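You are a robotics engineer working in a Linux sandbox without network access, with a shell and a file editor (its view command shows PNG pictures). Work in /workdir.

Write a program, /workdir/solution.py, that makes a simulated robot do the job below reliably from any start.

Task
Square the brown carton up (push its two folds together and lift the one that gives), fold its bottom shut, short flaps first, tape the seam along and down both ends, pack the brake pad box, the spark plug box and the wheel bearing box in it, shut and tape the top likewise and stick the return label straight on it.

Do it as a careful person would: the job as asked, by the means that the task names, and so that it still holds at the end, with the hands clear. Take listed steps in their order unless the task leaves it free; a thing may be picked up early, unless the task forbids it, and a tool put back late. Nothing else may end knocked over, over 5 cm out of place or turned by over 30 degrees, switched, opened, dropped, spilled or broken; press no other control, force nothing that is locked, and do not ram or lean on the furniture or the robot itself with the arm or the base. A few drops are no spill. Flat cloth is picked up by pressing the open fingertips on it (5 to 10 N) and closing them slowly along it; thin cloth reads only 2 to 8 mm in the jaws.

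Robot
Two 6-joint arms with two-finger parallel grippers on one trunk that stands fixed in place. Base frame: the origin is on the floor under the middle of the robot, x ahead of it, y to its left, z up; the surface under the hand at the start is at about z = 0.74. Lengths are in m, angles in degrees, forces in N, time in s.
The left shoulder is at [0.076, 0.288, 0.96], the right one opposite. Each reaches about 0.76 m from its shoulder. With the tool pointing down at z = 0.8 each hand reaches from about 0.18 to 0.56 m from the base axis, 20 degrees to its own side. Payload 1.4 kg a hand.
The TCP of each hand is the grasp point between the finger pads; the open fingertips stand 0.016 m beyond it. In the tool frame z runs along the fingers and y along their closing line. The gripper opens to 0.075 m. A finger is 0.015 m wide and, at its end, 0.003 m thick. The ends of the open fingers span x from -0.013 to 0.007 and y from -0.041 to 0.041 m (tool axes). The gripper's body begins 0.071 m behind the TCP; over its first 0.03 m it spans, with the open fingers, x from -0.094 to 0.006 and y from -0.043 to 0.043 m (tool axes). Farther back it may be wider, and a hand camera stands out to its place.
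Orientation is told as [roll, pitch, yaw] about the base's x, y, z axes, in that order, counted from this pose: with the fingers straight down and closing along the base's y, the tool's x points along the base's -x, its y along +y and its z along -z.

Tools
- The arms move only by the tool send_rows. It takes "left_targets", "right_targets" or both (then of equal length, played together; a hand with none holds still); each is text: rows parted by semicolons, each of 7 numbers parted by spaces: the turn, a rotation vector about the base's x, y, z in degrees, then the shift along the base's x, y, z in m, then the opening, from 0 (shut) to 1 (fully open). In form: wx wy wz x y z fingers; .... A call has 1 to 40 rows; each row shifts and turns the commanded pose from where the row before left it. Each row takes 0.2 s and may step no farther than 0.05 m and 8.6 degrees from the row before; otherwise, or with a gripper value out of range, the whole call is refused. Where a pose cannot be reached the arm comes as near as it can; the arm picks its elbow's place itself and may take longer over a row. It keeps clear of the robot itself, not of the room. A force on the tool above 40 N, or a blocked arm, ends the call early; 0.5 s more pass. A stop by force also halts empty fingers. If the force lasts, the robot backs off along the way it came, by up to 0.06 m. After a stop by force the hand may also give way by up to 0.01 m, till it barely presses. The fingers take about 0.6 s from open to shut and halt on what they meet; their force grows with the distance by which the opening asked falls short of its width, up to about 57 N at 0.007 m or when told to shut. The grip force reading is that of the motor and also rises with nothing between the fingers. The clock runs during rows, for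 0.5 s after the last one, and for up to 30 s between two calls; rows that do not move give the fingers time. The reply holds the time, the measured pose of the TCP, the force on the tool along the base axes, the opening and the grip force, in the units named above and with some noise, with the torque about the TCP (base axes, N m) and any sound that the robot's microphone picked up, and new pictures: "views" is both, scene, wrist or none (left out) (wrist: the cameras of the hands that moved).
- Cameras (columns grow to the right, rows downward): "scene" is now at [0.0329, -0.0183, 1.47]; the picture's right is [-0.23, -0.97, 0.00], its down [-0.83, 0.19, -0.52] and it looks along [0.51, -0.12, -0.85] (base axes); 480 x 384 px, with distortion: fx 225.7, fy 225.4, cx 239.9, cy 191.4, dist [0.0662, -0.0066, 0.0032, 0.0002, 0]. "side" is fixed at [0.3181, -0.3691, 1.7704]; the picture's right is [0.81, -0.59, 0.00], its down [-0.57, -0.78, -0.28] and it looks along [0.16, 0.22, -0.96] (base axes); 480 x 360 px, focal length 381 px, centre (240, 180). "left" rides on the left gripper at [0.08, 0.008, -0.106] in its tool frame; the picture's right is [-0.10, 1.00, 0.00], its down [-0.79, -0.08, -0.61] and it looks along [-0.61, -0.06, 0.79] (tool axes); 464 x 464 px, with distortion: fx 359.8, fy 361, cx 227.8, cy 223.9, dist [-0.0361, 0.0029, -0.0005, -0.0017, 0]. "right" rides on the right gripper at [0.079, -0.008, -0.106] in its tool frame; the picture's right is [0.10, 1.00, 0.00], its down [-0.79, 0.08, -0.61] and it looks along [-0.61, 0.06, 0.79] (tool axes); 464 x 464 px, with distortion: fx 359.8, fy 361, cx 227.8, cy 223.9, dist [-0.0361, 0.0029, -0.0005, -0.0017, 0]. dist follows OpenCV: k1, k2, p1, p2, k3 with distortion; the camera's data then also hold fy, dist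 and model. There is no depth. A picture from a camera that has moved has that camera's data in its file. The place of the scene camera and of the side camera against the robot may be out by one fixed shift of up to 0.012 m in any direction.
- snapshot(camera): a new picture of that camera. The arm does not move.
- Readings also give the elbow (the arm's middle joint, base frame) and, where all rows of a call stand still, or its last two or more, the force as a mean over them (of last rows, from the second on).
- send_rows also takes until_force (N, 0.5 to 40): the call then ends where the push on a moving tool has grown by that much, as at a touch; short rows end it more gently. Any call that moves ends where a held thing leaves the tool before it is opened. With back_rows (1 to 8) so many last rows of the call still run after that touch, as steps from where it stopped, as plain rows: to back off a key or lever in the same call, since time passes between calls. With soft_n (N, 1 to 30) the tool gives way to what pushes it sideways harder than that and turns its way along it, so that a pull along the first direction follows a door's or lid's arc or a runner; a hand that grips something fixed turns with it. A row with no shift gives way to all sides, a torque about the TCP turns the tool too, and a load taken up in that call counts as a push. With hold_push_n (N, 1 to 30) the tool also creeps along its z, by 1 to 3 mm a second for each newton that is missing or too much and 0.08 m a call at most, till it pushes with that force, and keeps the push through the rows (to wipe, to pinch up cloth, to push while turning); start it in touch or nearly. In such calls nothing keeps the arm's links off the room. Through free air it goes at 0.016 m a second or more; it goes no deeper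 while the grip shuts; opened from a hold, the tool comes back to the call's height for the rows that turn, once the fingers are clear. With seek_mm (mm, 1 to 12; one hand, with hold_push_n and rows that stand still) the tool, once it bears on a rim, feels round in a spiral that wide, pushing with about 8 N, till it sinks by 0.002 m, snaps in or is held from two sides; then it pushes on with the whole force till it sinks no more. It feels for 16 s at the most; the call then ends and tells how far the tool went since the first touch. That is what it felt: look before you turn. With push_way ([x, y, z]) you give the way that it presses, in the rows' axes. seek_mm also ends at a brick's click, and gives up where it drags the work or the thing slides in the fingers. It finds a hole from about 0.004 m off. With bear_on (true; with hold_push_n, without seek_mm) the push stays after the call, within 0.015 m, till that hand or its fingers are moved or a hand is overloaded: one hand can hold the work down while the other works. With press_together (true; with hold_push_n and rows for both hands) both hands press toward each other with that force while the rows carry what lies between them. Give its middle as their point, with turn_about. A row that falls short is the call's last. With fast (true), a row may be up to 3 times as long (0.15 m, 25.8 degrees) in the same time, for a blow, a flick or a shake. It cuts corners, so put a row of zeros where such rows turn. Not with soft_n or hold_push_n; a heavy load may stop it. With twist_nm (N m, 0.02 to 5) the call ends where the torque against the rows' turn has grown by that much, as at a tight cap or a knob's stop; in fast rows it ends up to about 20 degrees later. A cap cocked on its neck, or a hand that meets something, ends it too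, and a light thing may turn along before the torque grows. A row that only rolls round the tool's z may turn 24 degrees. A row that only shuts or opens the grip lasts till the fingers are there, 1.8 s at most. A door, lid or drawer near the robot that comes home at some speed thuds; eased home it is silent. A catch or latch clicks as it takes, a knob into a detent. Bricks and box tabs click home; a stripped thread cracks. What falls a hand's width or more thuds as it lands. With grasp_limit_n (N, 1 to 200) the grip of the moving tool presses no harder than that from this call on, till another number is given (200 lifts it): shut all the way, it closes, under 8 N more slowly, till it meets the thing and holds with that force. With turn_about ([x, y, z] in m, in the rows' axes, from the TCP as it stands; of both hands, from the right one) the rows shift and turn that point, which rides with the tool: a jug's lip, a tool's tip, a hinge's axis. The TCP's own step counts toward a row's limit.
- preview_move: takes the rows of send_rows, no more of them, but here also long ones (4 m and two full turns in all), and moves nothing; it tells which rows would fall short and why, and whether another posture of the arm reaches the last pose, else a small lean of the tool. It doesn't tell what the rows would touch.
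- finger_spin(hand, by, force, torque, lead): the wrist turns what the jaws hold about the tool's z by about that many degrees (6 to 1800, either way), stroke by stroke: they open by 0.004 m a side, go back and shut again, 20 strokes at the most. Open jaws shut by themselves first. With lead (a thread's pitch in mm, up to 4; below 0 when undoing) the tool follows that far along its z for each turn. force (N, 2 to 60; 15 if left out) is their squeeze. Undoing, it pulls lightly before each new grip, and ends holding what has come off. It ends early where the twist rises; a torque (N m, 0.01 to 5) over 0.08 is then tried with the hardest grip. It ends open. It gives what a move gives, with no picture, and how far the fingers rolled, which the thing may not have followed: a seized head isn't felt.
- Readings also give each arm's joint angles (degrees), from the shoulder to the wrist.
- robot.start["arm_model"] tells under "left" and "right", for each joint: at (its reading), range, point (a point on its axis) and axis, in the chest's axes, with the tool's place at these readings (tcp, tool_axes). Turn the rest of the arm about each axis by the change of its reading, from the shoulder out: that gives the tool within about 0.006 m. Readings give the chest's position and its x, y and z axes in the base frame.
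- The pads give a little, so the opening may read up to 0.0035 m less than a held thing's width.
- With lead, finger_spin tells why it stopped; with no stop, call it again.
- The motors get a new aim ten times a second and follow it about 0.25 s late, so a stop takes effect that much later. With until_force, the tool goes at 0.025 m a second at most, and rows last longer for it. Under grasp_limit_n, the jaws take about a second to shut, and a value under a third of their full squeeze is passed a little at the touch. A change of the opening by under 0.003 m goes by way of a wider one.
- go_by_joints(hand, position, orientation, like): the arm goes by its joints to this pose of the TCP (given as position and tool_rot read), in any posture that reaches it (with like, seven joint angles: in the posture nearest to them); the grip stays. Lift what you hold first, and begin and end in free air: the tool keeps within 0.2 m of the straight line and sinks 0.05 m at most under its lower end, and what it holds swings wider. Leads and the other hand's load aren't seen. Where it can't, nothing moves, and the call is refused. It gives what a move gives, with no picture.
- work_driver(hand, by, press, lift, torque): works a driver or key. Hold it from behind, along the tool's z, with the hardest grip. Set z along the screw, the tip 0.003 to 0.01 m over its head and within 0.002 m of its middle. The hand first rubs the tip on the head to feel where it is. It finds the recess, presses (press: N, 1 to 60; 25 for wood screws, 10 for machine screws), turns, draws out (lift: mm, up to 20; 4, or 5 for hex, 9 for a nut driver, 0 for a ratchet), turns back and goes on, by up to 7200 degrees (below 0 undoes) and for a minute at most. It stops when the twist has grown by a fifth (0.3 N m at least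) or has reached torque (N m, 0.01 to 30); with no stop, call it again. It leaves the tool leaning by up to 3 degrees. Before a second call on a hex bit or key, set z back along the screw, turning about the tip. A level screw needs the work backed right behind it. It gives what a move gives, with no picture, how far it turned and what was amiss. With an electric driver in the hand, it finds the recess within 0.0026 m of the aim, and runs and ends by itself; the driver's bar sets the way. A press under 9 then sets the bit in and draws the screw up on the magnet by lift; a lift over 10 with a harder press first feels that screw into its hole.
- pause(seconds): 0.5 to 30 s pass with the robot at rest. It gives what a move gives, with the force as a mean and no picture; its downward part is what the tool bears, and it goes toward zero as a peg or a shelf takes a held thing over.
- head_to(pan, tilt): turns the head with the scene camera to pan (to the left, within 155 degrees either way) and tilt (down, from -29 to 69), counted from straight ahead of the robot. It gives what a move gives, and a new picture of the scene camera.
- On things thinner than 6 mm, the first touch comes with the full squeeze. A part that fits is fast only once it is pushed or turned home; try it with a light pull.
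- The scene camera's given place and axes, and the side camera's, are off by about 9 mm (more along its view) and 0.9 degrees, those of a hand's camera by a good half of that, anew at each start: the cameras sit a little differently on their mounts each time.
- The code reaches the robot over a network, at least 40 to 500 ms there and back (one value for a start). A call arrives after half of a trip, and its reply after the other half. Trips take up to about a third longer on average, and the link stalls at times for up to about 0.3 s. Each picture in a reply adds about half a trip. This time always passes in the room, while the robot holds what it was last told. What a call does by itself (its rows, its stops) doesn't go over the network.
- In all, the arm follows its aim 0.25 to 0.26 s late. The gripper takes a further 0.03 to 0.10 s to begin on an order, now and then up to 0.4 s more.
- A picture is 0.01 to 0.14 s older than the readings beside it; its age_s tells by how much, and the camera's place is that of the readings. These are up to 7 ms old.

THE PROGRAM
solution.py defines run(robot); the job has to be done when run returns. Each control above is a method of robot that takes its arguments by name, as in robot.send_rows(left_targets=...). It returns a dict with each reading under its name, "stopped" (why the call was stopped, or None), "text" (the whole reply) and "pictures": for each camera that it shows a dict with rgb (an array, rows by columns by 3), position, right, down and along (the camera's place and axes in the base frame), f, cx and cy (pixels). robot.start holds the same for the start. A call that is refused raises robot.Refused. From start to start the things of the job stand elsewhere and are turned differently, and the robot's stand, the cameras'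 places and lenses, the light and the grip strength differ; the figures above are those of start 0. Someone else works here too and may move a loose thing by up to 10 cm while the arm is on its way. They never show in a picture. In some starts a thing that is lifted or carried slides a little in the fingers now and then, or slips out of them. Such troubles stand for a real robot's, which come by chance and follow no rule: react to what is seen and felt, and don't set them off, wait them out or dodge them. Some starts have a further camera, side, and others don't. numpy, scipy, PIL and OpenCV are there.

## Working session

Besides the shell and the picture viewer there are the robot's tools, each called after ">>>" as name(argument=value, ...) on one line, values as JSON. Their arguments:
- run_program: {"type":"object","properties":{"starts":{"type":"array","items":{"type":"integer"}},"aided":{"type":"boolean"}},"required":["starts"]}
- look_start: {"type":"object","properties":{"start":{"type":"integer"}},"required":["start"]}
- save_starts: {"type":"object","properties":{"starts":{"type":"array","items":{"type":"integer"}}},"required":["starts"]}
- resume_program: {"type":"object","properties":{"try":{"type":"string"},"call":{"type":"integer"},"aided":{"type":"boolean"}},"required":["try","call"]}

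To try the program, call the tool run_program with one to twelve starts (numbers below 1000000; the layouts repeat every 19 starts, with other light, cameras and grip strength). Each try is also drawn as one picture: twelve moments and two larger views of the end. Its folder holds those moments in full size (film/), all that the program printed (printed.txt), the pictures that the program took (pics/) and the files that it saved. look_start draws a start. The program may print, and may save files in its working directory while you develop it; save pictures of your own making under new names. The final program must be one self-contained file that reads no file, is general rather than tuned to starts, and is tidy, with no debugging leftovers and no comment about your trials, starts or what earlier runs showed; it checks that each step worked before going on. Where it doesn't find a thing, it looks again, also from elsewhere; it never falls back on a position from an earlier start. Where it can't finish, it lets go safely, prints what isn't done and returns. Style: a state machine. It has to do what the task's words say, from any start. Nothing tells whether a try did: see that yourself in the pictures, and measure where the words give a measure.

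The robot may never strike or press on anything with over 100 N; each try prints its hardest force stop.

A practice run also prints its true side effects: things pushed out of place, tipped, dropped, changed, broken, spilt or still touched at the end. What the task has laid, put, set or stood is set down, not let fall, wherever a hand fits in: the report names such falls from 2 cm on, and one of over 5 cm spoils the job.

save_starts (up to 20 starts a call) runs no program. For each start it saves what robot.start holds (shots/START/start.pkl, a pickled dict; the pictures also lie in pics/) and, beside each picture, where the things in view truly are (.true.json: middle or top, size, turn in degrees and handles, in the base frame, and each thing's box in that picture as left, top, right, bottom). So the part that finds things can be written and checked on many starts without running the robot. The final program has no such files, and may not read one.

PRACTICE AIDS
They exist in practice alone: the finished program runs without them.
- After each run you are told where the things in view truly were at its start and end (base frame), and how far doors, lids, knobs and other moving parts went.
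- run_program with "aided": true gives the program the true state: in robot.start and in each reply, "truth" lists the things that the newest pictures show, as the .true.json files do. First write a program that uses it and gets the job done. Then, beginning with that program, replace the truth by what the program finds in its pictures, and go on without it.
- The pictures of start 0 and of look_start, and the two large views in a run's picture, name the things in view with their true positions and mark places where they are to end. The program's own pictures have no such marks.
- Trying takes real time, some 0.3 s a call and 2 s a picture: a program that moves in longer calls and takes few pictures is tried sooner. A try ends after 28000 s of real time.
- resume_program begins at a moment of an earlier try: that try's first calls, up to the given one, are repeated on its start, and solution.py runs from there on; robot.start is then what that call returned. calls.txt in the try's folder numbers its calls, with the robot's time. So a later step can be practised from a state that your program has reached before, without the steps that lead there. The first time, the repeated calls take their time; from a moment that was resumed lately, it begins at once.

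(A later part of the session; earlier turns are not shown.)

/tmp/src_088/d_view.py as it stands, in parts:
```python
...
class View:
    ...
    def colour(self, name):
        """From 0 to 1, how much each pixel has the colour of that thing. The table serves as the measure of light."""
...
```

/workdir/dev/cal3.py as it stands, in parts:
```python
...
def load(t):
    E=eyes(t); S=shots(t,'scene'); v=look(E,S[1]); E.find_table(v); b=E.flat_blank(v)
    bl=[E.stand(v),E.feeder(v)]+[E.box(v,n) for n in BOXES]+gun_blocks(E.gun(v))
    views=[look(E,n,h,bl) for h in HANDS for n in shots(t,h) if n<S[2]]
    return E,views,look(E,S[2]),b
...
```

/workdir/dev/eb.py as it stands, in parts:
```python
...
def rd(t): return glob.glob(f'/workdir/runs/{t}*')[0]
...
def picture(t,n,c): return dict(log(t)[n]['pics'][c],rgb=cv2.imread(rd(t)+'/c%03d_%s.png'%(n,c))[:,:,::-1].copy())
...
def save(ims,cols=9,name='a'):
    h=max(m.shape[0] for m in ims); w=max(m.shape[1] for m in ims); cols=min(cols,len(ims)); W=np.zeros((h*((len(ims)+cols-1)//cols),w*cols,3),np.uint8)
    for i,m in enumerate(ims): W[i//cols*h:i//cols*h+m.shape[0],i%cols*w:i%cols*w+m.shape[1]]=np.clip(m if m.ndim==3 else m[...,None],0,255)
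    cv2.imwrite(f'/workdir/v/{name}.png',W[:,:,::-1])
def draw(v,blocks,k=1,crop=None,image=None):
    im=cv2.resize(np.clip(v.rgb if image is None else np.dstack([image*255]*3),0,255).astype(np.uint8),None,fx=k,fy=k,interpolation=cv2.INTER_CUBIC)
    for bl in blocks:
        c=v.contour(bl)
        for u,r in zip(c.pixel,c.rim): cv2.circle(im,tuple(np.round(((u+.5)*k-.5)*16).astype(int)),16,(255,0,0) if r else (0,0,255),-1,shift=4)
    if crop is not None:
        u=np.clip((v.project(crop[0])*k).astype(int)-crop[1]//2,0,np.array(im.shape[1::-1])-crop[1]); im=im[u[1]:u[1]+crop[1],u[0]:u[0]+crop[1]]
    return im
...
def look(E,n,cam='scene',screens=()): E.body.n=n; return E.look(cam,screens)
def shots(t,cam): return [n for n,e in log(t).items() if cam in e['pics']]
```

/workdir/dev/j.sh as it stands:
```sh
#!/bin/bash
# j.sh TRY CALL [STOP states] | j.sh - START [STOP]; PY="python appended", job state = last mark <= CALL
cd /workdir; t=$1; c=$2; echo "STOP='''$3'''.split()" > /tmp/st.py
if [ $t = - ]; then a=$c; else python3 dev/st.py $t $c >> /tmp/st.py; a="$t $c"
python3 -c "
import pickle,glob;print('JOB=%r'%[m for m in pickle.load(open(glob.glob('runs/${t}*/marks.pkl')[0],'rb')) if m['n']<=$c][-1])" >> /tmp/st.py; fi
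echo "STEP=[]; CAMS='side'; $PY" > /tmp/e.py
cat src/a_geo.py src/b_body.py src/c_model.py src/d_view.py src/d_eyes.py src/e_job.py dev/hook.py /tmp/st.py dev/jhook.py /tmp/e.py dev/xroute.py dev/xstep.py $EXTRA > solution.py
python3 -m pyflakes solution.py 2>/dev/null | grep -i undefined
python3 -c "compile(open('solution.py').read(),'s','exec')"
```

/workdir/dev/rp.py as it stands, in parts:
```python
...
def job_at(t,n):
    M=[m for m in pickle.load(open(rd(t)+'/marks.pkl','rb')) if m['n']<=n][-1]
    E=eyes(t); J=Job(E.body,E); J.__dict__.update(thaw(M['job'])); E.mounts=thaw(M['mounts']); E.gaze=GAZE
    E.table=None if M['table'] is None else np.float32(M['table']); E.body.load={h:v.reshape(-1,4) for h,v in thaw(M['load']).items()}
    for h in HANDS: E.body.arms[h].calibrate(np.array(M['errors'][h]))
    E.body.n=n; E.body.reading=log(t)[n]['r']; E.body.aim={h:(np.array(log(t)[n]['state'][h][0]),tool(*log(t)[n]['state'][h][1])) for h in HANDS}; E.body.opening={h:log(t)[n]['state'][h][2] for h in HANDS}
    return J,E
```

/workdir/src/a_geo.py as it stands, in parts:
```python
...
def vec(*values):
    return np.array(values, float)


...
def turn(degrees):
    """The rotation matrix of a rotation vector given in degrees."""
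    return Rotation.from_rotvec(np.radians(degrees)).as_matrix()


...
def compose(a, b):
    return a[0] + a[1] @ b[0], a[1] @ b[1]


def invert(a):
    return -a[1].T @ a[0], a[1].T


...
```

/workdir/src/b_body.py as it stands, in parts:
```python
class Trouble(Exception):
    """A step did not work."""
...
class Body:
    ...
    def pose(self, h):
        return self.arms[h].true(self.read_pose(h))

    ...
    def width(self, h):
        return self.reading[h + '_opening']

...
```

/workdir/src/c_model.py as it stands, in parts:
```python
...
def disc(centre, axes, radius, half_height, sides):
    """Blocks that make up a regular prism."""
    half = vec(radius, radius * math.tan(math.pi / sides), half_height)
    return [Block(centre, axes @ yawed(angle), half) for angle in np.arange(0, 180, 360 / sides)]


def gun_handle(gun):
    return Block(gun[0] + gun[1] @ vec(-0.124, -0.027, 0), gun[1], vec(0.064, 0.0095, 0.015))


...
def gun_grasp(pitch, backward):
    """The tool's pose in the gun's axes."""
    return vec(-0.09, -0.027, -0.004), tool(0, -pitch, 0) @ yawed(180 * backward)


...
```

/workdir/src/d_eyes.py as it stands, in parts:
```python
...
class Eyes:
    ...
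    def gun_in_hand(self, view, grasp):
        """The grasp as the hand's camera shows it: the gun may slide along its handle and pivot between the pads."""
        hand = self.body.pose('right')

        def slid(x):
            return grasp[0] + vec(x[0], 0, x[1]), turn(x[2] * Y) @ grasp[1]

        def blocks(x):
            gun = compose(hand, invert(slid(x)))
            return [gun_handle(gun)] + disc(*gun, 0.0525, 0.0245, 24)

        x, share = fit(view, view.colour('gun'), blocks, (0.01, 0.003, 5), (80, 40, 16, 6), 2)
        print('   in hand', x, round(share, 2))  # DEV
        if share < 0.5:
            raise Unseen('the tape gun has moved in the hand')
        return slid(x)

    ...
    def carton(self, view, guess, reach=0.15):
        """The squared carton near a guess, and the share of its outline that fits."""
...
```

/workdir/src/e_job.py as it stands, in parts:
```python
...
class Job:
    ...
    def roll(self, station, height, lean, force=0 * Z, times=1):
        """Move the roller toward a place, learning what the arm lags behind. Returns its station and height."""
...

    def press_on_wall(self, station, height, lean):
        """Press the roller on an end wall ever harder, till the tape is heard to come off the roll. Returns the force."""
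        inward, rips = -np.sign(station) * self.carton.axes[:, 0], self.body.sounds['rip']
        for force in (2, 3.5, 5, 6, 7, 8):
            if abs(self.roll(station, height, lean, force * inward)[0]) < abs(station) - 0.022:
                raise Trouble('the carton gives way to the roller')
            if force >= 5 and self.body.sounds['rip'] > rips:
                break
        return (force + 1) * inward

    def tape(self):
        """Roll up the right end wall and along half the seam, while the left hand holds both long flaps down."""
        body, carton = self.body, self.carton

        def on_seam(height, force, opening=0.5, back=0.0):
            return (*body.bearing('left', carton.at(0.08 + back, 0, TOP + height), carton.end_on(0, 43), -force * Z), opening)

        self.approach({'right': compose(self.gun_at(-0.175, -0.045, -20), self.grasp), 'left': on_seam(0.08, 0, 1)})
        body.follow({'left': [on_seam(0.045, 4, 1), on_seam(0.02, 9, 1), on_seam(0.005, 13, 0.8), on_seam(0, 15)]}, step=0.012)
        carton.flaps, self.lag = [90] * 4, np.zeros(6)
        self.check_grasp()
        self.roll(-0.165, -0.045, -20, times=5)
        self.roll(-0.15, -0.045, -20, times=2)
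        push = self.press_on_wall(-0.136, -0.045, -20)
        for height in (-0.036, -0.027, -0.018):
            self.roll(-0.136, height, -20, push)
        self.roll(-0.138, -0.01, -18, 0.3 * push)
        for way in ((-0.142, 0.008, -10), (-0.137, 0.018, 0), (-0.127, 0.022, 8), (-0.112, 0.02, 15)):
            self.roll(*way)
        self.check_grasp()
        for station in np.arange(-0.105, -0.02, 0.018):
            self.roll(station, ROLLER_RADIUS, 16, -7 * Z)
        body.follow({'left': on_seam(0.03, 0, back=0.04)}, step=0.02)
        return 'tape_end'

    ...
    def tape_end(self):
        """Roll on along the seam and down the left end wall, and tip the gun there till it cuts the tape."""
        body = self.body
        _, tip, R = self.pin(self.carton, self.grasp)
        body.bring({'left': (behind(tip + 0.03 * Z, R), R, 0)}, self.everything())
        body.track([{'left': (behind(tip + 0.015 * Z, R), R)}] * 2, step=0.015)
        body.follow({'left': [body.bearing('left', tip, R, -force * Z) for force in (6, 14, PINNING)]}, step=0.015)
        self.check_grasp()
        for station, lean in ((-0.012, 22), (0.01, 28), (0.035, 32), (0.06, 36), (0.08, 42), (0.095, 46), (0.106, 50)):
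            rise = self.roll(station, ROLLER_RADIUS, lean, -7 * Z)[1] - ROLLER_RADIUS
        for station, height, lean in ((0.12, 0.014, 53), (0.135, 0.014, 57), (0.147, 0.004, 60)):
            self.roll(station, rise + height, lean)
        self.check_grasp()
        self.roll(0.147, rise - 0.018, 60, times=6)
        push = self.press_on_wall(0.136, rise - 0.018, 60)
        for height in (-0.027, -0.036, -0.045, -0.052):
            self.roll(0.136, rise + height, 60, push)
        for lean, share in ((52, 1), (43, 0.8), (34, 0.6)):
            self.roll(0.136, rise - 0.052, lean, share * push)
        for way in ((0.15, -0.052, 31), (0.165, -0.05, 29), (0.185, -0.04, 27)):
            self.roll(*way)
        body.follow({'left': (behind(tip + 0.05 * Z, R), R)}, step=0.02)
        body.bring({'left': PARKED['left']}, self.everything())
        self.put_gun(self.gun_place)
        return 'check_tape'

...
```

```bash
cd /workdir; cat src/c_model.py; sed -n 1,75p src/d_view.py; cat dev/rp.py; ls runs/093*/ runs/093*/pics
```

```text
# ---------------------------------------------------------------- the carton

LENGTH, WIDTH, HEIGHT, FLAP, CARD = 0.24, 0.17, 0.101, 0.085, 0.004
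TOP = HEIGHT / 2 + 0.003


class Carton:
    """The squared carton. Its axes run along the seam, across it, and toward the end that is worked on."""

    def __init__(self, centre, axes, flaps=(0, 0, 0, 0), legs=True):
        self.centre, self.axes, self.flaps, self.legs = centre, axes, list(flaps), legs

    def at(self, *local):
        return self.centre + self.axes @ vec(*local)

    def hinge(self, i):
        """Middle of a flap's hinge, the way out from its wall, and half its length; 0 and 1 are the short flaps."""
        sign, long = 1 - 2 * (i % 2), i > 1
        out = sign * self.axes[:, int(long)]
        middle = self.centre + out * (WIDTH if long else LENGTH) / 2 + self.axes[:, 2] * (HEIGHT / 2 - (0 if long else CARD))
        return middle, out, (LENGTH if long else WIDTH - 2 * CARD) / 2

    def flap_axes(self, i, angle):
        """The way from hinge to edge of a flap that is folded by angle, and the normal of its outer face."""
        out, up, a = self.hinge(i)[1], self.axes[:, 2], math.radians(angle)
        return up * math.cos(a) - out * math.sin(a), out * math.cos(a) + up * math.sin(a)

    def flap_block(self, i, angle):
        middle, _, half = self.hinge(i)
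        along, normal = self.flap_axes(i, angle)
        return Block(middle + along * FLAP / 2, np.column_stack([along, normal, np.cross(along, normal)]), vec(FLAP / 2, CARD / 2, half))

    def trunk(self):
        legs = FLAP if self.legs else 0
        return Block(self.at(0, 0, -legs / 2), self.axes, vec(LENGTH + CARD, WIDTH + CARD, HEIGHT + CARD + legs) / 2)

    def walls(self):
        _, _, half = self.trunk()
        depth = self.trunk().centre
        return [Block(depth + s * self.axes[:, k] * (half[k] - CARD / 2), self.axes, np.where(np.arange(3) == k, CARD / 2, half))
                for k in (0, 1) for s in (1, -1)]

    def blocks(self, hollow=False, without=()):
        flaps = [self.flap_block(i, a) for i, a in enumerate(self.flaps) if i not in without]
        return flaps + (self.walls() if hollow else [self.trunk()])

    def plates(self, shear=0.0):
        """The flaps, walls and legs or floor as the cameras see them, with the end walls out of square by shear."""
        up, ends, flaps, rest = self.axes[:, 2], self.axes @ yawed(shear), [], []
        for i, angle in enumerate(np.radians(self.flaps)):
            sign, span, drop = 1 - 2 * (i % 2), LENGTH if i > 1 else WIDTH, HEIGHT / 2 - CARD * (i < 2)
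            out = sign * (self.axes[:, 1] if i > 1 else ends[:, 0])
            middle = self.centre + sign * (ends[:, 1] * WIDTH if i > 1 else self.axes[:, 0] * LENGTH) / 2
            wall = np.column_stack([up, out, np.cross(up, out)])
            flap, half = wall @ yawed(-math.degrees(angle)), vec(FLAP, CARD, span - 2 * CARD) / 2
            flaps.append(Block(middle + up * drop + flap @ (half * (1, 1, 0)), flap, half))
            rest.append(Block(middle + out * CARD / 2, wall, vec(HEIGHT, CARD, span) / 2))
            rest += [Block(middle + out * CARD / 2 - up * (drop + FLAP / 2), wall, half)] * self.legs
        return flaps + rest + [Block(self.at(0, 0, -HEIGHT / 2), self.axes, vec(LENGTH, WIDTH, CARD) / 2)] * (not self.legs)

    def hull(self):
        """One block round all of it."""
        rise = FLAP * math.cos(math.radians(min(min(self.flaps), 90)))
        centre, axes, half = self.trunk()
        return Block(centre + axes[:, 2] * rise / 2, axes, half + Z * rise / 2)

    def moved(self, centre, axes):
        return Carton(centre, axes, self.flaps, self.legs)

    def settled(self, x, y, axes):
        """The carton with these axes, resting on the table at (x, y)."""
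        trial = self.moved(vec(x, y, 0), axes)
        centre, _, half = trial.hull()
        return self.moved(vec(x, y, TABLE - centre[2] + np.abs(axes[2]) @ half), axes)

    def way_to(self, goal, count, lift):
        """Poses on the way to goal that stay that far above the table."""
        swing, way = turn_of(goal.axes @ self.axes.T), []
        for k in np.linspace(0, 1, count):
            low = self.settled(*(self.centre + k * (goal.centre - self.centre))[:2], turn(k * swing) @ self.axes)
            way.append(low.moved(low.centre + lift * Z, low.axes))
        return [self] + way + [goal]

    def touching(self, i, angle, R, radius, station=0.0):
        """Where the fingertips are when fingers with axes R lie against the outer face of a flap."""
        along, normal = self.flap_axes(i, angle)
        outline = (FINGER_OUTLINE - TIP * Z) @ R.T
        standoff = np.where(radius + outline @ along <= FLAP, CARD / 2 - outline @ normal, -1).max()
        return self.hinge(i)[0] + station * self.axes[:, int(i < 2)] + radius * along + standoff * normal

    def end_on(self, i, tilt):
        """Tool axes that lean in over an end wall, with the jaws across the seam."""
        out = self.hinge(i)[1]
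        z = -Z * math.cos(math.radians(tilt)) - out * math.sin(math.radians(tilt))
        y = np.cross(out, Z)
        return np.column_stack([np.cross(y, z), y, z])


def finger_outline():
    """Points along the edges of the shut fingers, in tool axes."""
    z, knots = np.linspace(TIP, -0.06, 26), [-TIP, 0.002, 0.018, 0.035, 0.06]
    back = np.interp(-z, knots, [-0.010, -0.021, -0.038, -0.056, -0.086])
    thick = np.interp(-z, knots, [0.003, 0.008, 0.013, 0.021, 0.036])
    return np.vstack([np.column_stack([x + 0 * z, s * k * thick, z]) for x, k in ((back, 0.8), (0.006, 1)) for s in (1, -1)])


FINGER_OUTLINE = finger_outline()
Blank = namedtuple('Blank', 'fold axes angle')
Blank.__doc__ = """The carton before it is square: the middle of its left fold on the table, axes with x from the right
fold to the left one, and the angle by which its narrow walls have risen."""


def blank_block(blank):
    lean, rise = WIDTH * math.cos(math.radians(blank.angle)), WIDTH * math.sin(math.radians(blank.angle)) + 0.008
    left, right = max(0, -lean), -LENGTH - max(0, lean)
    return Block(blank.fold + blank.axes @ vec((left + right) / 2, 0, rise / 2), blank.axes, vec(left - right, HEIGHT + 2 * FLAP, rise) / 2)


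def blank_plates(blank):
    """The four walls, each with its flaps."""
    rising = blank.axes @ turn(blank.angle * Y)
    low, rise = blank.fold + CARD / 2 * Z, -WIDTH * rising[:, 0]
    along, over = -LENGTH * blank.axes[:, 0], CARD * rising[:, 2] * math.cos(math.radians(blank.angle))
    wide, narrow = vec(LENGTH, HEIGHT + 2 * FLAP + 0.002, CARD) / 2, vec(WIDTH, HEIGHT + 2 * FLAP - 0.006, CARD) / 2
    return [Block(low + along / 2, blank.axes, wide), Block(low + along + rise / 2, rising, narrow),
            Block(low + over + rise / 2, rising, narrow), Block(low + over + rise + along / 2, blank.axes, wide)]


def nudged(pose, x):
    """A pose shifted by x[0] and x[1] on the table and turned by x[2] degrees."""
    return pose[0] + vec(x[0], x[1], 0), yawed(x[2]) @ pose[1]


# ---------------------------------------------------------------- the other things

BOXES = {'spark': vec(0.09, 0.048, 0.026) / 2, 'brake': vec(0.105, 0.054, 0.034) / 2, 'bearing': vec(0.054, 0.054, 0.024) / 2}
FEEDER, LABEL, STAND = vec(0.118, 0.12, 0.075) / 2, vec(0.114, 0.076, 0.0004) / 2, vec(0.193, 0.42, 0.265) / 2


def standing(half, pose):
    """The block of that size that stands on the table at a pose."""
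    return Block(vec(pose[0][0], pose[0][1], TABLE + half[2]), pose[1], half)


def label_on(feeder):
    """The label on its feeder; it juts out toward the feeder's -x."""
    return Block(feeder.centre + feeder.axes @ vec(-0.026, 0, FEEDER[2]), feeder.axes, LABEL)


def label_pinch(axes, dip, flip):
    """Tool axes that reach along the x of these axes, dipping by that angle, with the jaws above and below the label."""
    z = vec(math.cos(math.radians(dip)), 0, -math.sin(math.radians(dip)))
    return axes @ np.column_stack([flip * Y, np.cross(z, flip * Y), z])


def sheet_on(stand, depth=0.002):
    """The leaflet that leans on its stand, as a slab that reaches that far back."""
    axes = stand.axes @ turn(25 * Y)
    return Block(stand.centre - 0.03 * stand.axes[:, 0] + depth / 2 * axes[:, 0], axes, vec(depth / 2, STAND[1], 0.146))


ROLLER, ROLLER_RADIUS, GUN_MIDDLE, GUN_WEIGHT = vec(0.103, -0.058, 0), 0.01, vec(-0.0365, -0.0085, 0), 3.6
GUN_SPHERES = np.array([(0.03 * math.cos(a), 0.03 * math.sin(a), 0, 0.033) for a in np.arange(6) * math.pi / 3]
                       + [(0.105, -0.058, w, 0.013) for w in (-0.015, 0.015)] + [(0.07, -0.035, 0, 0.028)]
                       + [(u, -0.027, 0, 0.017) for u in (-0.12, -0.145, -0.172)])


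def gun_blocks(gun):
    """A gun's pose is its hub, and axes with x from the handle to the head and z along the hub."""
    return [Block(gun[0] + gun[1] @ vec(0.03, -0.005, 0), gun[1], vec(0.087, 0.062, 0.029)),
            Block(gun[0] + gun[1] @ vec(-0.124, -0.027, 0), gun[1], vec(0.064, 0.011, 0.017))]


def disc(centre, axes, radius, half_height, sides):
    """Blocks that make up a regular prism."""
    half = vec(radius, radius * math.tan(math.pi / sides), half_height)
    return [Block(centre, axes @ yawed(angle), half) for angle in np.arange(0, 180, 360 / sides)]


def gun_handle(gun):
    return Block(gun[0] + gun[1] @ vec(-0.124, -0.027, 0), gun[1], vec(0.064, 0.0095, 0.015))


def gun_red_parts(gun):
    """The handle and the upper cap of the hub, as the gun lies on either side."""
    return [gun_handle(gun)] + disc(gun[0] + 0.024 * Z, gun[1], 0.0365, 0.001, 12)


def gun_grasp(pitch, backward):
    """The tool's pose in the gun's axes."""
    return vec(-0.09, -0.027, -0.004), tool(0, -pitch, 0) @ yawed(180 * backward)


def gun_rolling(roller, way, lean):
    """The gun upright on its roller, its handle leaning by that many degrees along the way."""
    along = -Z * math.cos(math.radians(lean)) - way * math.sin(math.radians(lean))
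    hub = np.cross(Z, way)
    axes = np.column_stack([along, np.cross(hub, along), hub])
    return roller - axes @ ROLLER, axes


# ---------------------------------------------------------------- pictures

def cube_edges(count):
    """Points along the edges of the cube from -1 to 1, and the axis along which each edge runs."""
    steps = np.linspace(-1, 1, 2 * count + 1)[1::2]
    points = [np.roll((t, a, b), k) for k in range(3) for a in (1, -1) for b in (1, -1) for t in steps]
    return np.array(points), np.repeat(np.eye(3, dtype=bool), 4 * count, axis=0)


CUBE, CUBE_RUN = cube_edges(14)
TEAL = np.float32([100, 141, 137])
Contour = namedtuple('Contour', 'owner local pixel normal rim')
Contour.__doc__ = """Points on the visible edges of blocks; normals point outward, and on the rim the background lies beyond."""


def pierced(origin, rays, blocks):
    """How far each ray runs, in its own lengths, before it meets one of the blocks."""
    first = np.full(len(rays), np.inf)
    for block in blocks:
        way = rays @ block.axes + 1e-12
        middle, half = (block.centre - origin) @ block.axes / way, block.half / np.abs(way)
        near, far = (middle - half).max(-1), (middle + half).min(-1)
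        first = np.where((near < far) & (near > 0), np.minimum(first, near), first)
    return first


def on_blocks(blocks, owner, local):
    centres, axes, halves = (np.array(part)[owner] for part in zip(*blocks))
    return centres + np.einsum('nij,nj->ni', axes, local * halves)


class View:
    """A picture, its camera's pose (axes: right, down, along), and what stood in the way when it was taken."""

    def __init__(self, picture):
        rgb = np.asarray(picture['rgb'], np.float32)
        r, g, b = np.moveaxis(rgb / (rgb.sum(-1, keepdims=True) + 30), -1, 0)
        table = (g - r > 0.06) & (np.abs(g - b) < 0.04)
        self.rgb = rgb * (TEAL / np.median(rgb[table], axis=0) if table.mean() > 0.02 else 1)
        self.focal, self.middle = vec(picture['f'], picture.get('fy', picture['f'])), vec(picture['cx'], picture['cy'])
        self.lens = np.array(picture.get('dist', [0] * 5), float)
        axes = np.array([picture[k] for k in ('right', 'down', 'along')], float).T
        self.pose = np.array(picture['position'], float), Rotation.from_matrix(axes).as_matrix()
        self.spheres, self.screens = np.zeros((0, 4)), []

    def project(self, points):
        v = (points - self.pose[0]) @ self.pose[1]
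        x, y = (np.clip(v[..., k] / np.maximum(v[..., 2], 1e-3), -2, 2) for k in (0, 1))
        r, k = x * x + y * y, self.lens
        gain = 1 + r * (k[0] + r * (k[1] + r * k[4]))
        return np.stack([x * gain + 2 * k[2] * x * y + k[3] * (r + 2 * x * x),
                         y * gain + 2 * k[3] * x * y + k[2] * (r + 2 * y * y)], -1) * self.focal + self.middle

    def rays(self, pixels):
        flat = cv2.undistortPoints(((pixels - self.middle) / self.focal).reshape(-1, 1, 2), np.eye(3), self.lens)
        return np.c_[flat[:, 0], np.ones(len(flat))] @ self.pose[1].T

    def on_level(self, pixels, z):
        rays = self.rays(np.asarray(pixels, float))
        return self.pose[0] + rays * (z - self.pose[0][2]) / rays[:, 2:]

    def sample(self, image, pixels):
        flat = pixels.reshape(-1, pixels.shape[-2], 2).astype(np.float32)
        values = cv2.remap(image, flat[..., 0], flat[..., 1], cv2.INTER_LINEAR, borderMode=cv2.BORDER_REPLICATE)
        return values.reshape(pixels.shape[:-1] + image.shape[2:])

    def sees(self, points, blocks=()):
        """Whether points lie in the picture, and behind neither the arms, the screens nor these blocks."""
        rays, pixels = points - self.pose[0], self.project(points)
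        far = np.linalg.norm(rays, axis=1)
        seen = (np.abs(pixels - self.middle) < self.middle - 4).all(1) & (rays @ self.pose[1][:, 2] > 0.5 * far)
        seen &= pierced(self.pose[0], rays, [*blocks, *self.screens]) > 1 - 0.002 / far
        offsets = self.spheres[:, :3] - self.pose[0]
# replay helper: job state of a run at call n, with eyes that replay its pictures
exec(open('/workdir/dev/eb.py').read()); exec(open('/workdir/src/e_job.py').read())
_j=open('/workdir/dev/jhook.py').read(); exec(_j[_j.index('def thaw'):_j.index('def run(')])
def job_at(t,n):
    M=[m for m in pickle.load(open(rd(t)+'/marks.pkl','rb')) if m['n']<=n][-1]
    E=eyes(t); J=Job(E.body,E); J.__dict__.update(thaw(M['job'])); E.mounts=thaw(M['mounts']); E.gaze=GAZE
    E.table=None if M['table'] is None else np.float32(M['table']); E.body.load={h:v.reshape(-1,4) for h,v in thaw(M['load']).items()}
    for h in HANDS: E.body.arms[h].calibrate(np.array(M['errors'][h]))
    E.body.n=n; E.body.reading=log(t)[n]['r']; E.body.aim={h:(np.array(log(t)[n]['state'][h][0]),tool(*log(t)[n]['state'][h][1])) for h in HANDS}; E.body.opening={h:log(t)[n]['state'][h][2] for h in HANDS}
    return J,E
runs/093_start14/:
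c178_scene.png
c187_scene.png
c188_scene.png
c190_right.png
c199_right.png
c204_scene.png
c206_right.png
c216_scene.png
c218_right.png
c238_right.png
c243_right.png
c251_scene.png
calls.txt
film
film.png
log.pkl
marks.pkl
pics
printed.txt
solution.py

runs/093_start14/pics:
215_scene.json
215_scene.png
218_scene.json
218_scene.png
227_scene.json
227_scene.png
228_scene.json
228_scene.png
230_right.json
230_right.png
239_right.json
239_right.png
244_scene.json
244_scene.png
246_right.json
246_right.png
257_scene.json
257_scene.png
259_right.json
259_right.png
280_right.json
280_right.png
285_right.json
285_right.png
294_scene.json
294_scene.png
```

```bash
cd /workdir; sed -n 75,125p src/d_view.py; cat dev/mont.py; python3 dev/mont.py runs/093_start14/c218_right.png runs/093_start14/c238_right.png 2>&1 | tail -1; cat dev/jhook.py
```

```text
        offsets = self.spheres[:, :3] - self.pose[0]
        depth = (rays / far[:, None]) @ offsets.T
        behind_sphere = ((offsets ** 2).sum(1) - depth ** 2 < self.spheres[:, 3] ** 2) & (depth > 0) & (depth < far[:, None] + self.spheres[:, 3])
        return seen & ~behind_sphere.any(1)

    def contour(self, blocks, screens=()):
        owner, local, run = [], [], []
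        for n, block in enumerate(blocks):
            facing = (CUBE * ((self.pose[0] - block.centre) @ block.axes) > block.half) & ~CUBE_RUN
            keep = (facing.sum(1) == 1) & (CUBE_RUN @ block.half > 0.006)
            owner += [n] * keep.sum()
            local.append(CUBE[keep])
            run.append(CUBE_RUN[keep] @ block.axes.T)
        owner, local, run = np.array(owner, int), np.vstack(local), np.vstack(run)
        points = on_blocks(blocks, owner, local)
        pixel = self.project(points)
        normal = unit(self.project(points + 0.001 * run) - pixel + 1e-9)[:, ::-1] * (1, -1)
        normal *= np.sign((normal * (pixel - self.project(on_blocks(blocks, owner, 0.9 * local)))).sum(1))[:, None]
        rim = np.isinf(pierced(self.pose[0], self.rays(pixel + 2.5 * normal), blocks))
        seen = self.sees(points, [*blocks, *screens])
        return Contour(*(part[seen] for part in (owner, local, pixel, normal, rim)))

    def drops(self, image, contour, reach):
        """For each point of a contour: how far along its normal the image falls most steeply, and by how much."""
        offsets = np.arange(-reach - 2.5, reach + 2.6, 0.5)
        profile = self.sample(image, contour.pixel[:, None] + offsets[:, None] * contour.normal[:, None])
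        fall, offsets = profile[:, :-4] - profile[:, 4:], offsets[2:-2]
        best = 3 + np.argmax((fall * (1 - 0.4 * (offsets / (reach + 1)) ** 2))[:, 3:-3], axis=1)
        around = np.take_along_axis(fall, best[:, None] + np.arange(-3, 4), 1)
        weight = np.maximum(around - 0.5 * around[:, 3:4], 0) + 1e-6
        return offsets[best] + 0.5 * (weight @ np.arange(-3, 4)) / weight.sum(1), around[:, 3]

    def edges(self, image, blocks, reach):
        """The rim of the blocks, moved onto the edges that lie within reach of it in the image, and how many points it had."""
        contour = self.contour(blocks)
        contour = Contour(*(part[contour.rim] for part in contour))
        if not len(contour.rim):
            return contour, 0
        offset, fall = self.drops(image, contour, reach)
        found = contour._replace(pixel=contour.pixel + offset[:, None] * contour.normal)
        return Contour(*(part[fall > 0.2] for part in found)), len(fall)

    def misses(self, blocks, edges):
        """By how many pixels the blocks miss these edges."""
        return ((self.project(on_blocks(blocks, edges.owner, edges.local)) - edges.pixel) * edges.normal).sum(1)

    def silhouette(self, blocks):
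        mask = np.zeros(self.rgb.shape[:2], np.uint8)
        for block in blocks:
            pixels = self.project(block.centre + (np.sign(CUBE) * block.half) @ block.axes.T)
            cv2.fillConvexPoly(mask, cv2.convexHull(np.round(pixels * 16).astype(np.int32)), 1, shift=4)
import sys,glob,os
from PIL import Image,ImageDraw
# usage: mont.py cols scale [crop=l,t,r,b] [rot] files...
a=sys.argv[1:]; cols=int(a[0]); sc=float(a[1]); crop=None; rot=False; fs=[]
for x in a[2:]:
    if x.startswith('crop='): crop=tuple(map(int,x[5:].split(',')))
    elif x=='rot': rot=True
    else: fs.append(x)
ims=[]
for f in fs:
    m=Image.open(f).convert('RGB')
    if rot and ('left' in f or 'right' in f): m=m.rotate(180)
    if crop: m=m.crop(crop)
    m=m.resize((int(m.width*sc),int(m.height*sc)),Image.LANCZOS)
    ImageDraw.Draw(m).text((3,3),os.path.basename(f)[:-4],fill=(255,255,0)); ims.append(m)
w=max(m.width for m in ims); h=max(m.height for m in ims)
W=Image.new('RGB',(w*min(cols,len(ims)),h*((len(ims)+cols-1)//cols)))
for i,m in enumerate(ims): W.paste(m,((i%cols)*w,(i//cols)*h))
W.save('/workdir/v/a.png'); print(W.size)
ValueError: invalid literal for int() with base 10: 'runs/093_start14/c218_right.png'
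import base64, traceback
DRY='dry' in sys.argv[0]
def freeze(o):
    if isinstance(o,Carton): return ('$C',o.centre.tolist(),o.axes.tolist(),[float(v) for v in o.flaps],o.legs)
    if isinstance(o,np.ndarray): return ('$A',o.tolist())
    if hasattr(o,'_fields'): return ('$N',type(o).__name__,[freeze(v) for v in o])
    if isinstance(o,dict): return {k:freeze(v) for k,v in o.items()}
    if isinstance(o,(list,tuple)): return type(o)(freeze(v) for v in o)
    return o.item() if isinstance(o,np.generic) else o
def thaw(o):
    if isinstance(o,tuple) and o and isinstance(o[0],str) and o[0][:1]=='$':
        return Carton(np.array(o[1]),np.array(o[2]),o[3],o[4]) if o[0]=='$C' else np.array(o[1]) if o[0]=='$A' else globals()[o[1]](*thaw(o[2]))
    if isinstance(o,dict): return {k:thaw(v) for k,v in o.items()}
    if isinstance(o,(list,tuple)): return type(o)(thaw(v) for v in o)
    return o
def run(robot):
    b=Dev(robot,globals().get('STATE')); job=Job(b,Eyes(b)); state='survey'; marks=[]; b.job=job
    if 'JOB' in globals():
        state=JOB['state']; job.__dict__.update(thaw(JOB['job'])); b.load={h:v.reshape(-1,4) for h,v in thaw(JOB['load']).items()}; b.weight={h:(3.6 if h=='right' else 2.0)*(len(b.load[h])>3) for h in HANDS}; job.eyes.gaze=GAZE; job.eyes.mounts=thaw(JOB['mounts']); job.eyes.table=np.float32(JOB['table']); [b.arms[h].calibrate(np.array(JOB['errors'][h])) for h in HANDS]; b.random=np.random.default_rng(JOB['n']); job.places or not job.work_x or job.plan_places()
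    try:
        for _ in range(120):
            marks.append(dict(n=b.n,state=state,job=freeze({k:v for k,v in job.__dict__.items() if k not in('body','eyes','failures','visits')}),load=freeze(b.load),mounts=freeze(job.eyes.mounts),table=None if job.eyes.table is None else job.eyes.table.tolist(),errors={h:b.arms[h].errors.tolist() for h in HANDS}))
            if len(marks)<2 or marks[-2]['state']!=state: print('##',b.n,state)
            if state in STOP or not hasattr(job,state) or sum(m['state']==state for m in marks[-9:])>7 or job.visits['recover']>globals().get('MAXREC',4): break
            state=job.step(state)
    finally: b.flush(); pickle.dump(marks,open('marks.pkl','wb'))
if DRY: Body.lags=lambda *a: False

NAMES={'stand':('leaflet',90),'feeder':('label feeder',90),'spark':('spark plug box',180),'brake':('brake pad box',180),'bearing':('wheel bearing box',90)}
def versus(job):
    T={**{t['name']:t for t in job.body.robot.start.get('truth') or []},**job.body.truth()}; out=[]
    L=[(n,b.centre,heading(b.axes[:,0]),*NAMES[n]) for n,b in job.things.items() if n!='stand']
    if job.gun: L.append(('gun',job.gun[0]+job.gun[1]@GUN_MIDDLE,heading(job.gun[1][:,0]),'red tape gun',360))
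    if job.blank: L.append(('blank',job.blank.fold-0.12*job.blank.axes[:,0],heading(-job.blank.axes[:,0]),'brown carton',360))
    print('   vs',*['%s %s %.0f'%(n,((c-T[tn]['centre'])[:2]*1000).round().astype(int),wrap(hd-T[tn]['yaw'],per)) for n,c,hd,tn,per in L if tn in T],sep='|')
_sa=Job.see_all
def see_all(s,v): _sa(s,v); s.eyes.mounts['scene'].any() and versus(s)
Job.see_all=see_all

_sc=Job.see_carton
def see_carton(s):
    try: c=_sc(s)
    finally:
        T=s.body.truth(); t=T.get('brown carton',{})
    fl=' '.join('%s %.0f'%(''.join(w[0] for w in n.split()[2:]),t['now']) for n,t in T.items() if 'now' in t and abs(t['now'])>2.5)
    if t: print('   K',s.body.n,(c.centre[:2]*1e3).round().astype(int),round(heading(c.axes[:,0])),np.round(c.flaps).astype(int),'| true',(np.array(t['centre'][:2])*1e3).round().astype(int),round(t['yaw']),fl)
    return c
Job.see_carton=see_carton

_T=Trouble.__init__
def _ti(s,*a):
    Exception.__init__(s,*a); s.where=[f.name+':%d'%f.lineno for f in traceback.extract_stack()[-4:-1]]
Trouble.__init__=_ti
Trouble.__str__=lambda s:'%s %s'%(s.args[0][:150],s.where)

_roll=Job.roll
def roll(s,*a,**k):
    r=_roll(s,*a,**k)
    if globals().get('ROLLS'):
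        g=compose(s.body.pose('right'),invert(s.grasp)); K=s.carton; b=s.body; I=lambda v:' '.join('%d'%round(x) for x in v)
        print(b.n,I(1e3*K.axes.T@(g[0]+g[1]@ROLLER-K.at(0,0,TOP))),'a%.0f'%math.degrees(math.atan2(-g[1][:,0]@K.axes[:,0],-g[1][2,0])),'F',I((K.axes.T@b.force('right'))[[0,2]]),'L',I(K.axes.T@b.force('left')))
    return r
Job.roll=roll
```

```bash
cd /workdir; sed -n 125,165p src/d_view.py; python3 dev/mont.py 2 0.8 runs/093_start14/c218_right.png runs/093_start14/c238_right.png
```

```text
            cv2.fillConvexPoly(mask, cv2.convexHull(np.round(pixels * 16).astype(np.int32)), 1, shift=4)
        return mask

    def colour(self, name):
        """From 0 to 1, how much each pixel has the colour of that thing. The table serves as the measure of light."""
        r, g, b = np.moveaxis(self.rgb / (self.rgb.sum(-1, keepdims=True) + 30), -1, 0)
        return {'table': lambda: ramp(g - r, 0.04, 0.07) * ramp(np.abs(g - b - 0.01), 0.06, 0.035),
                'card': lambda: ramp(r - b, -0.06, 0.11),
                'tape': lambda: ramp(r - b, 0.2, 0.3),
                'red': lambda: ramp(r - 2 * g + b, 0.02, 0.2),
                'gun': lambda: ramp(r - g, 0.03, 0.14),
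                'brake': lambda: ramp(np.minimum(g - b, g - r), 0.04, 0.08),
                'spark': lambda: ramp(np.minimum(g - b - 0.06, 0.35 - 2 * (r - g)), 0.07, 0.15),
                'bearing': lambda: ramp(b - g, 0.02, 0.08),
                'white': lambda: ramp(self.rgb.min(-1), 100, 145) * ramp(np.abs(r - b), 0.09, 0.05),
                'dark': lambda: ramp(self.rgb.max(-1), 105, 80) * ramp(g - r, 0.07, 0.04)}[name]()

    def search(self, image, place, reach, turns):
        """The best match of the blocks place(x) to a patch in the image, over shifts within reach and these turns: its worth and x."""
        hidden, found = self.hidden(), []
        for degrees in turns:
            blocks = place(vec(0, 0, degrees))
            inside = self.silhouette(blocks)
            left, top, width, height = cv2.boundingRect(inside)
            if width < 3 or height < 3:
                continue
            centre = np.mean([block.centre for block in blocks], axis=0)
            scale = self.focal[0] / np.linalg.norm(centre - self.pose[0])
            rim, far = int(0.012 * scale) + 1, int(reach * scale) + 1
            inside = np.pad(inside[top:top + height, left:left + width], rim).astype(np.float32)
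            around = cv2.dilate(inside, np.ones((2 * rim + 1,) * 2)) - inside
            patch = np.pad(np.where(hidden, np.float32(0.5), image), far + rim, constant_values=0.5)
            patch = patch[top:top + height + 2 * (far + rim), left:left + width + 2 * (far + rim)]
            _, worth, _, spot = cv2.minMaxLoc(cv2.matchTemplate(patch, inside / inside.sum() - around / around.sum(), cv2.TM_CCORR))
            shift = self.on_level([self.project(centre) + spot - far], centre[2])[0] - centre
            found.append((worth, vec(shift[0], shift[1], degrees)))
        return max(found, key=lambda match: match[0], default=(0.0, np.zeros(3)))

    def hidden(self):
        """The pixels that the arms and the screens cover."""
        mask = self.silhouette(self.screens)
(742, 371)
```

View /workdir/v/a.png

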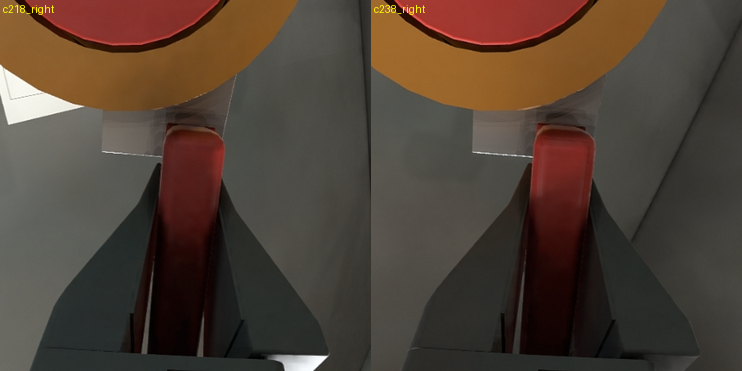

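```bash
cd /workdir; cat dev/eb.py | head -60; cat > /tmp/t.py <<'E'
exec(open('/workdir/dev/rp.py').read())
J,E=job_at('093',213)
for n in (218,238,243):
    v=look(E,n,'right')
    rgb=np.asarray(Image.open(rd('093')+'/c%d_right.png'%n).convert('RGB'),np.float32)
    print(n, (v.rgb.mean((0,1))/rgb.mean((0,1))).round(2))
    g=J.grasp
    try: g=E.gun_in_hand(v,g)
    except Trouble as t: print(t)
E
python3 /tmp/t.py; cat runs/093*/printed.txt | grep -n "in hand"
```

```text
import sys,json,glob,time
exec(open('/workdir/dev/base.py').read()); exec(open('/workdir/src/d_view.py').read())
def start(i): return pickle.load(open(f'/workdir/shots/{i}/start.pkl','rb'))
def truth0(i):
    D={}
    for f in glob.glob(f'/workdir/shots/{i}/pics/*.true.json'):
        T=json.load(open(f)); D.update({t['name']:t for t in (T if isinstance(T,list) else T.get('things',T))})
    return D
_L={}
def rd(t): return glob.glob(f'/workdir/runs/{t}*')[0]
def log(t):
    if t not in _L: _L[t]={e['n']:e for e in pickle.load(open(rd(t)+'/log.pkl','rb'))}
    return _L[t]
def picture(t,n,c): return dict(log(t)[n]['pics'][c],rgb=cv2.imread(rd(t)+'/c%03d_%s.png'%(n,c))[:,:,::-1].copy())
def tru(t,n): return {x['name']:x for x in log(t)[n]['r'].get('truth') or []}
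def save(ims,cols=9,name='a'):
    h=max(m.shape[0] for m in ims); w=max(m.shape[1] for m in ims); cols=min(cols,len(ims)); W=np.zeros((h*((len(ims)+cols-1)//cols),w*cols,3),np.uint8)
    for i,m in enumerate(ims): W[i//cols*h:i//cols*h+m.shape[0],i%cols*w:i%cols*w+m.shape[1]]=np.clip(m if m.ndim==3 else m[...,None],0,255)
    cv2.imwrite(f'/workdir/v/{name}.png',W[:,:,::-1])
def draw(v,blocks,k=1,crop=None,image=None):
    im=cv2.resize(np.clip(v.rgb if image is None else np.dstack([image*255]*3),0,255).astype(np.uint8),None,fx=k,fy=k,interpolation=cv2.INTER_CUBIC)
    for bl in blocks:
        c=v.contour(bl)
        for u,r in zip(c.pixel,c.rim): cv2.circle(im,tuple(np.round(((u+.5)*k-.5)*16).astype(int)),16,(255,0,0) if r else (0,0,255),-1,shift=4)
    if crop is not None:
        u=np.clip((v.project(crop[0])*k).astype(int)-crop[1]//2,0,np.array(im.shape[1::-1])-crop[1]); im=im[u[1]:u[1]+crop[1],u[0]:u[0]+crop[1]]
    return im
exec(open('/workdir/src/d_eyes.py').read())
class Replay(Body):
    def __init__(s,t):
        L=log(t); s.t=t; r=dict(L[min(L)]['r']); r.setdefault('arm_model',ARM); r.setdefault('chest position',[0,0,.96])
        Body.__init__(s,type('R',(),dict(start=r))); s.n=None
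    def call(s,name,**k):
        if name!='snapshot': return
        e=log(s.t)[s.n]; s.reading=e['r']; s.opening={h:e['state'][h][2] for h in HANDS}; s.aim={h:(np.array(e['state'][h][0]),tool(*e['state'][h][1])) for h in HANDS}
        return dict(pictures={k['camera']:picture(s.t,s.n,k['camera'])})
def eyes(t): return Eyes(Replay(t))
def look(E,n,cam='scene',screens=()): E.body.n=n; return E.look(cam,screens)
def shots(t,cam): return [n for n,e in log(t).items() if cam in e['pics']]
5:   in hand [ 0.0109 -0.0024 -2.1083] 0.85
8:   in hand [0.0013 0.0012 0.8165] 0.88
25:   in hand [-0.0003 -0.0021  0.9807] 0.36
28:>240 rip >242 snap    in hand [ 0.0016 -0.0002 -3.2228] 0.76Traceback (most recent call last):
  File "/tmp/t.py", line 5, in <module>
    rgb=np.asarray(Image.open(rd('093')+'/c%d_right.png'%n).convert('RGB'),np.float32)
                   ^^^^^
NameError: name 'Image' is not defined
```

```bash
cd /workdir; cat > /tmp/t.py <<'E'
exec(open('/workdir/dev/rp.py').read())
J,E=job_at('093',213); ims=[]
for n in (218,238):
    v=look(E,n,'right')
    rgb=picture('093',n,'right')['rgb'].astype(np.float32)
    print(n, (v.rgb.mean((0,1))/rgb.mean((0,1))).round(2), [v.rgb[y,x].round() for x,y in ((250,250),(250,400),(150,100),(150,20),(400,200),(170,170))])
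    g=J.grasp
    try: g=E.gun_in_hand(v,g)
    except Trouble as t: print(t)
    gun=compose(E.body.pose('right'),invert(g))
    ims.append(draw(v,[[gun_handle(gun)] + disc(*gun, 0.0525, 0.0245, 24)],image=v.colour('gun')))
save([cv2.resize(m,None,fx=.7,fy=.7,interpolation=cv2.INTER_AREA) for m in ims])
E
python3 /tmp/t.py; sed -n 165,207p src/d_view.py
```

```text
218 [1. 1. 1.] [array([75., 26., 21.], dtype=float32), array([11.,  1.,  1.], dtype=float32), array([125.,  83.,  37.], dtype=float32), array([140.,  51.,  45.], dtype=float32), array([75., 75., 69.], dtype=float32), array([106.,  98.,  92.], dtype=float32)]
   in hand [0.0013 0.0012 0.8165] 0.88
238 [1. 1. 1.] [array([87., 29., 24.], dtype=float32), array([9., 2., 2.], dtype=float32), array([148.,  97.,  40.], dtype=float32), array([154.,  53.,  46.], dtype=float32), array([54., 53., 48.], dtype=float32), array([105.,  97.,  89.], dtype=float32)]
   in hand [ 0.0003 -0.0054  2.2379] 0.48
the tape gun has moved in the hand
        mask = self.silhouette(self.screens)
        for *centre, radius in self.spheres:
            depth = (centre - self.pose[0]) @ self.pose[1][:, 2]
            if depth > radius + 0.03:
                cv2.circle(mask, tuple(self.project(centre).astype(int).tolist()), int(self.focal[0] * radius / depth), 1, -1)
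        return mask > 0


def ramp(values, low, high):
    return np.clip((values - low) / (high - low), 0, 1)


def softened(misses, tolerance):
    """Residuals that count less and less beyond the tolerance."""
    return np.sign(misses) * np.sqrt(np.log1p((misses / tolerance) ** 2))


def fit(view, image, build, spread, reaches, slack=0.8):
    """The parameters x that lay the rim of the blocks build(x) on the edges in the image, and the share of it that then fits.

    spread holds how far each parameter is expected to lie from zero. build may also move the view.
    """
    x, spread = np.zeros(len(spread)), np.array(spread, float)
    for reach in reaches:
        edges, total = view.edges(image, build(x), reach)
        if len(edges.rim) < 10:
            return x * 0, 0.0
        x = least_squares(lambda x: np.r_[softened(view.misses(build(x), edges), max(slack, reach / 4)) / 2, x / spread],
                          x, x_scale=spread, max_nfev=8, ftol=1e-3).x
    return x, (np.abs(view.misses(build(x), edges)) < 2 * slack).sum() / total


def fingertip(views, expected):
    """The pixel of a fingertip's end, from pictures that a hand's camera took of different backgrounds."""
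    left, top = np.round(expected).astype(int) - 45
    window = np.percentile([view.rgb[top:top + 100, left:left + 90].max(-1) for view in views], 75, axis=0)
    window = cv2.resize(window, None, fx=4, fy=4, interpolation=cv2.INTER_LINEAR)
    count, labels, stats, _ = cv2.connectedComponentsWithStats((window < 0.62 * np.median(window[:120])).astype(np.uint8))
    fingers = [n for n in range(1, count) if stats[n, 1] > 0 and stats[n, 1] + stats[n, 3] == len(window) and stats[n, 4] > 1000]
    if not fingers:
        return None
    rows, columns = np.nonzero(labels == max(fingers, key=lambda n: stats[n, 3]))
    return vec(columns[rows < rows.min() + 10].mean(), rows.min()) / 4 - 0.4 + (left, top)
```

View /workdir/v/a.png

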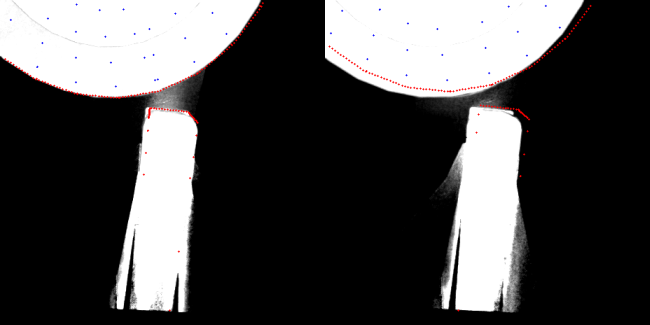

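```bash
cd /workdir; python3 - <<'E'
import re
p='src/d_eyes.py'; s=open(p).read()
s=s.replace('''            return grasp[0] + vec(x[0], 0, x[1]), turn(x[2] * Y) @ grasp[1]
''','''            return grasp[0] + vec(x[0], 0, x[1]), turn(vec(0, x[2], x[3])) @ grasp[1]
''').replace("blocks, (0.01, 0.003, 5), (80, 40, 16, 6), 2)","blocks, (0.01, 0.003, 5, 3), (80, 40, 16, 6), 2)")
open(p,'w').write(s)
E
cat > /tmp/t.py <<'E'
exec(open('/workdir/dev/rp.py').read())
np.set_printoptions(precision=3,suppress=True,linewidth=150)
for t,n0 in (('093',213),('088',None)):
    M=pickle.load(open(rd(t)+'/marks.pkl','rb'))
    J,E=job_at(t,n0 or M[1]['n']); 
    for n in shots(t,'right'):
        v=look(E,n,'right')
        if not 0.012<E.body.width('right')<0.035: continue
        g=gun_grasp(20,True); R=compose(E.body.pose('right'),invert(g))[1]
        print(t,n,'grav in gun',(-R[2]).round(2),round(E.body.width('right'),4),end='')
        try: g=E.gun_in_hand(v,g)
        except Trouble as tt: print(tt)
E
python3 /tmp/t.py; cat runs/093*/printed.txt | tail -24
```

```text
093 199 grav in gun [ 0.63 -0.04 -0.77] 0.0219   in hand [ 0.018 -0.001  4.926 -2.299] 0.24
the tape gun has moved in the hand
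093 218 grav in gun [ 0.94  0.33 -0.01] 0.0215   in hand [ 0.001  0.002  0.844 -0.386] 0.88
093 238 grav in gun [ 0.97 -0.25  0.01] 0.0215   in hand [ 0.001  0.002  0.326 -2.343] 0.79
093 243 grav in gun [ 0.01  0.05 -1.  ] 0.0215   in hand [ 0.003  0.001 -2.201 -0.433] 0.75
088 187 grav in gun [ 0.63 -0.03 -0.78] 0.0219   in hand [ 0.019 -0.001  4.783 -1.327] 0.18
the tape gun has moved in the hand
088 206 grav in gun [ 0.93  0.36 -0.04] 0.0216   in hand [ 0.002  0.004  3.834 -0.228] 0.87
088 276 grav in gun [ 0.92  0.38 -0.04] 0.0219   in hand [ 0.003  0.002  0.981 -0.498] 0.88
088 324 grav in gun [ 0.06  0.02 -1.  ] 0.0219   in hand [ 0.003 -0.002 -1.423  0.384] 0.82
088 361 grav in gun [ 0.93  0.38 -0.04] 0.0216   in hand [ 0.001  0.     4.641 -0.627] 0.86
088 409 grav in gun [ 0.12  0.03 -0.99] 0.0216   in hand [ 0.002 -0.     4.359 -0.406] 0.64
## 213 tape
   in hand [0.0013 0.0012 0.8165] 0.88
222 -165 0 -48 a-20 F -4 -3 L 5 0 17
223 -151 4 -43 a-20 F -4 -3 L 5 0 17
224 -136 -1 -44 a-20 F -6 -3 L 5 0 17
225 -134 -2 -44 a-20 F -3 -4 L 4 0 18
226 -133 -2 -44 a-20 F -5 -5 L 4 -1 18
227 -131 -2 -44 a-20 F -6 -5 L 4 0 18
228 -130 -1 -43 a-20 F -9 -3 L 4 0 17
229 -129 -1 -43 a-20 F -10 -3 L 5 0 18
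230 -127 0 -42 a-21 F -8 -6 L 5 0 18
>231 rip 231 -126 3 -31 a-21 F -9 -5 L 5 1 17
232 -126 2 -23 a-20 F -8 -6 L 6 0 18
>233 rip 233 -131 1 -7 a-18 F -4 -5 L 4 0 16
234 -128 -1 20 a-11 F -3 -2 L 4 0 16
235 -123 1 26 a-1 F -3 -1 L 4 0 16
236 -116 1 27 a7 F -2 -2 L 4 -1 17
237 -107 0 20 a14 F -2 -2 L 4 1 17
   in hand [-0.0003 -0.0021  0.9807] 0.36
Trouble in tape: the tape gun has moved in the hand ['tape:1815', 'check_grasp:1717', 'gun_in_hand:1158'].
## 238 recover
>240 rip >242 snap    in hand [ 0.0016 -0.0002 -3.2228] 0.76
   K 251 [ 405 -185] 132 [90 90 90 90] | true [ 339 -234] -47 fbf 90 rbf 93
## 251 take_gun
```

```bash
cd /workdir; python3 - <<'E'
p='src/e_job.py'; s=open(p).read()
a=s.index("    def press_on_wall("); b=s.index("    def tape(self)")
s=s[:a]+'''    def roll_on_wall(self, station, heights, lean):
        """Roll over an end wall, and once more and harder unless the tape is heard to come off the roll. Returns the push."""
        inward, rips = -np.sign(station) * self.carton.axes[:, 0], self.body.sounds['rip']
        for push in (6.5 * inward, 9 * inward):
            for share, height in [(0.3, heights[0]), (0.65, heights[0])] + [(1, height) for height in heights]:
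                if abs(self.roll(station, height, lean, share * push)[0]) < abs(station) - 0.022:
                    raise Trouble('the carton gives way to the roller')
            if self.body.sounds['rip'] > rips:
                return push
            self.roll(1.08 * station, heights[0], lean, times=4)
        raise Trouble('no tape comes off the roll')

'''+s[b:]
s=s.replace('''        push = self.press_on_wall(-0.136, -0.045, -20)
        for height in (-0.036, -0.027, -0.018):
            self.roll(-0.136, height, -20, push)
''','''        push = self.roll_on_wall(-0.136, (-0.045, -0.036, -0.027, -0.018), -20)
''').replace('''        push = self.press_on_wall(0.136, rise - 0.018, 60)
        for height in (-0.027, -0.036, -0.045, -0.052):
            self.roll(0.136, rise + height, 60, push)
''','''        push = self.roll_on_wall(0.136, rise - vec(0.018, 0.027, 0.036, 0.045, 0.052), 60)
''')
open(p,'w').write(s)
E
PY="ROLLS=1; MAXREC=0" dev/j.sh 093 213 "turn_over"
```

```text
(no output)
```

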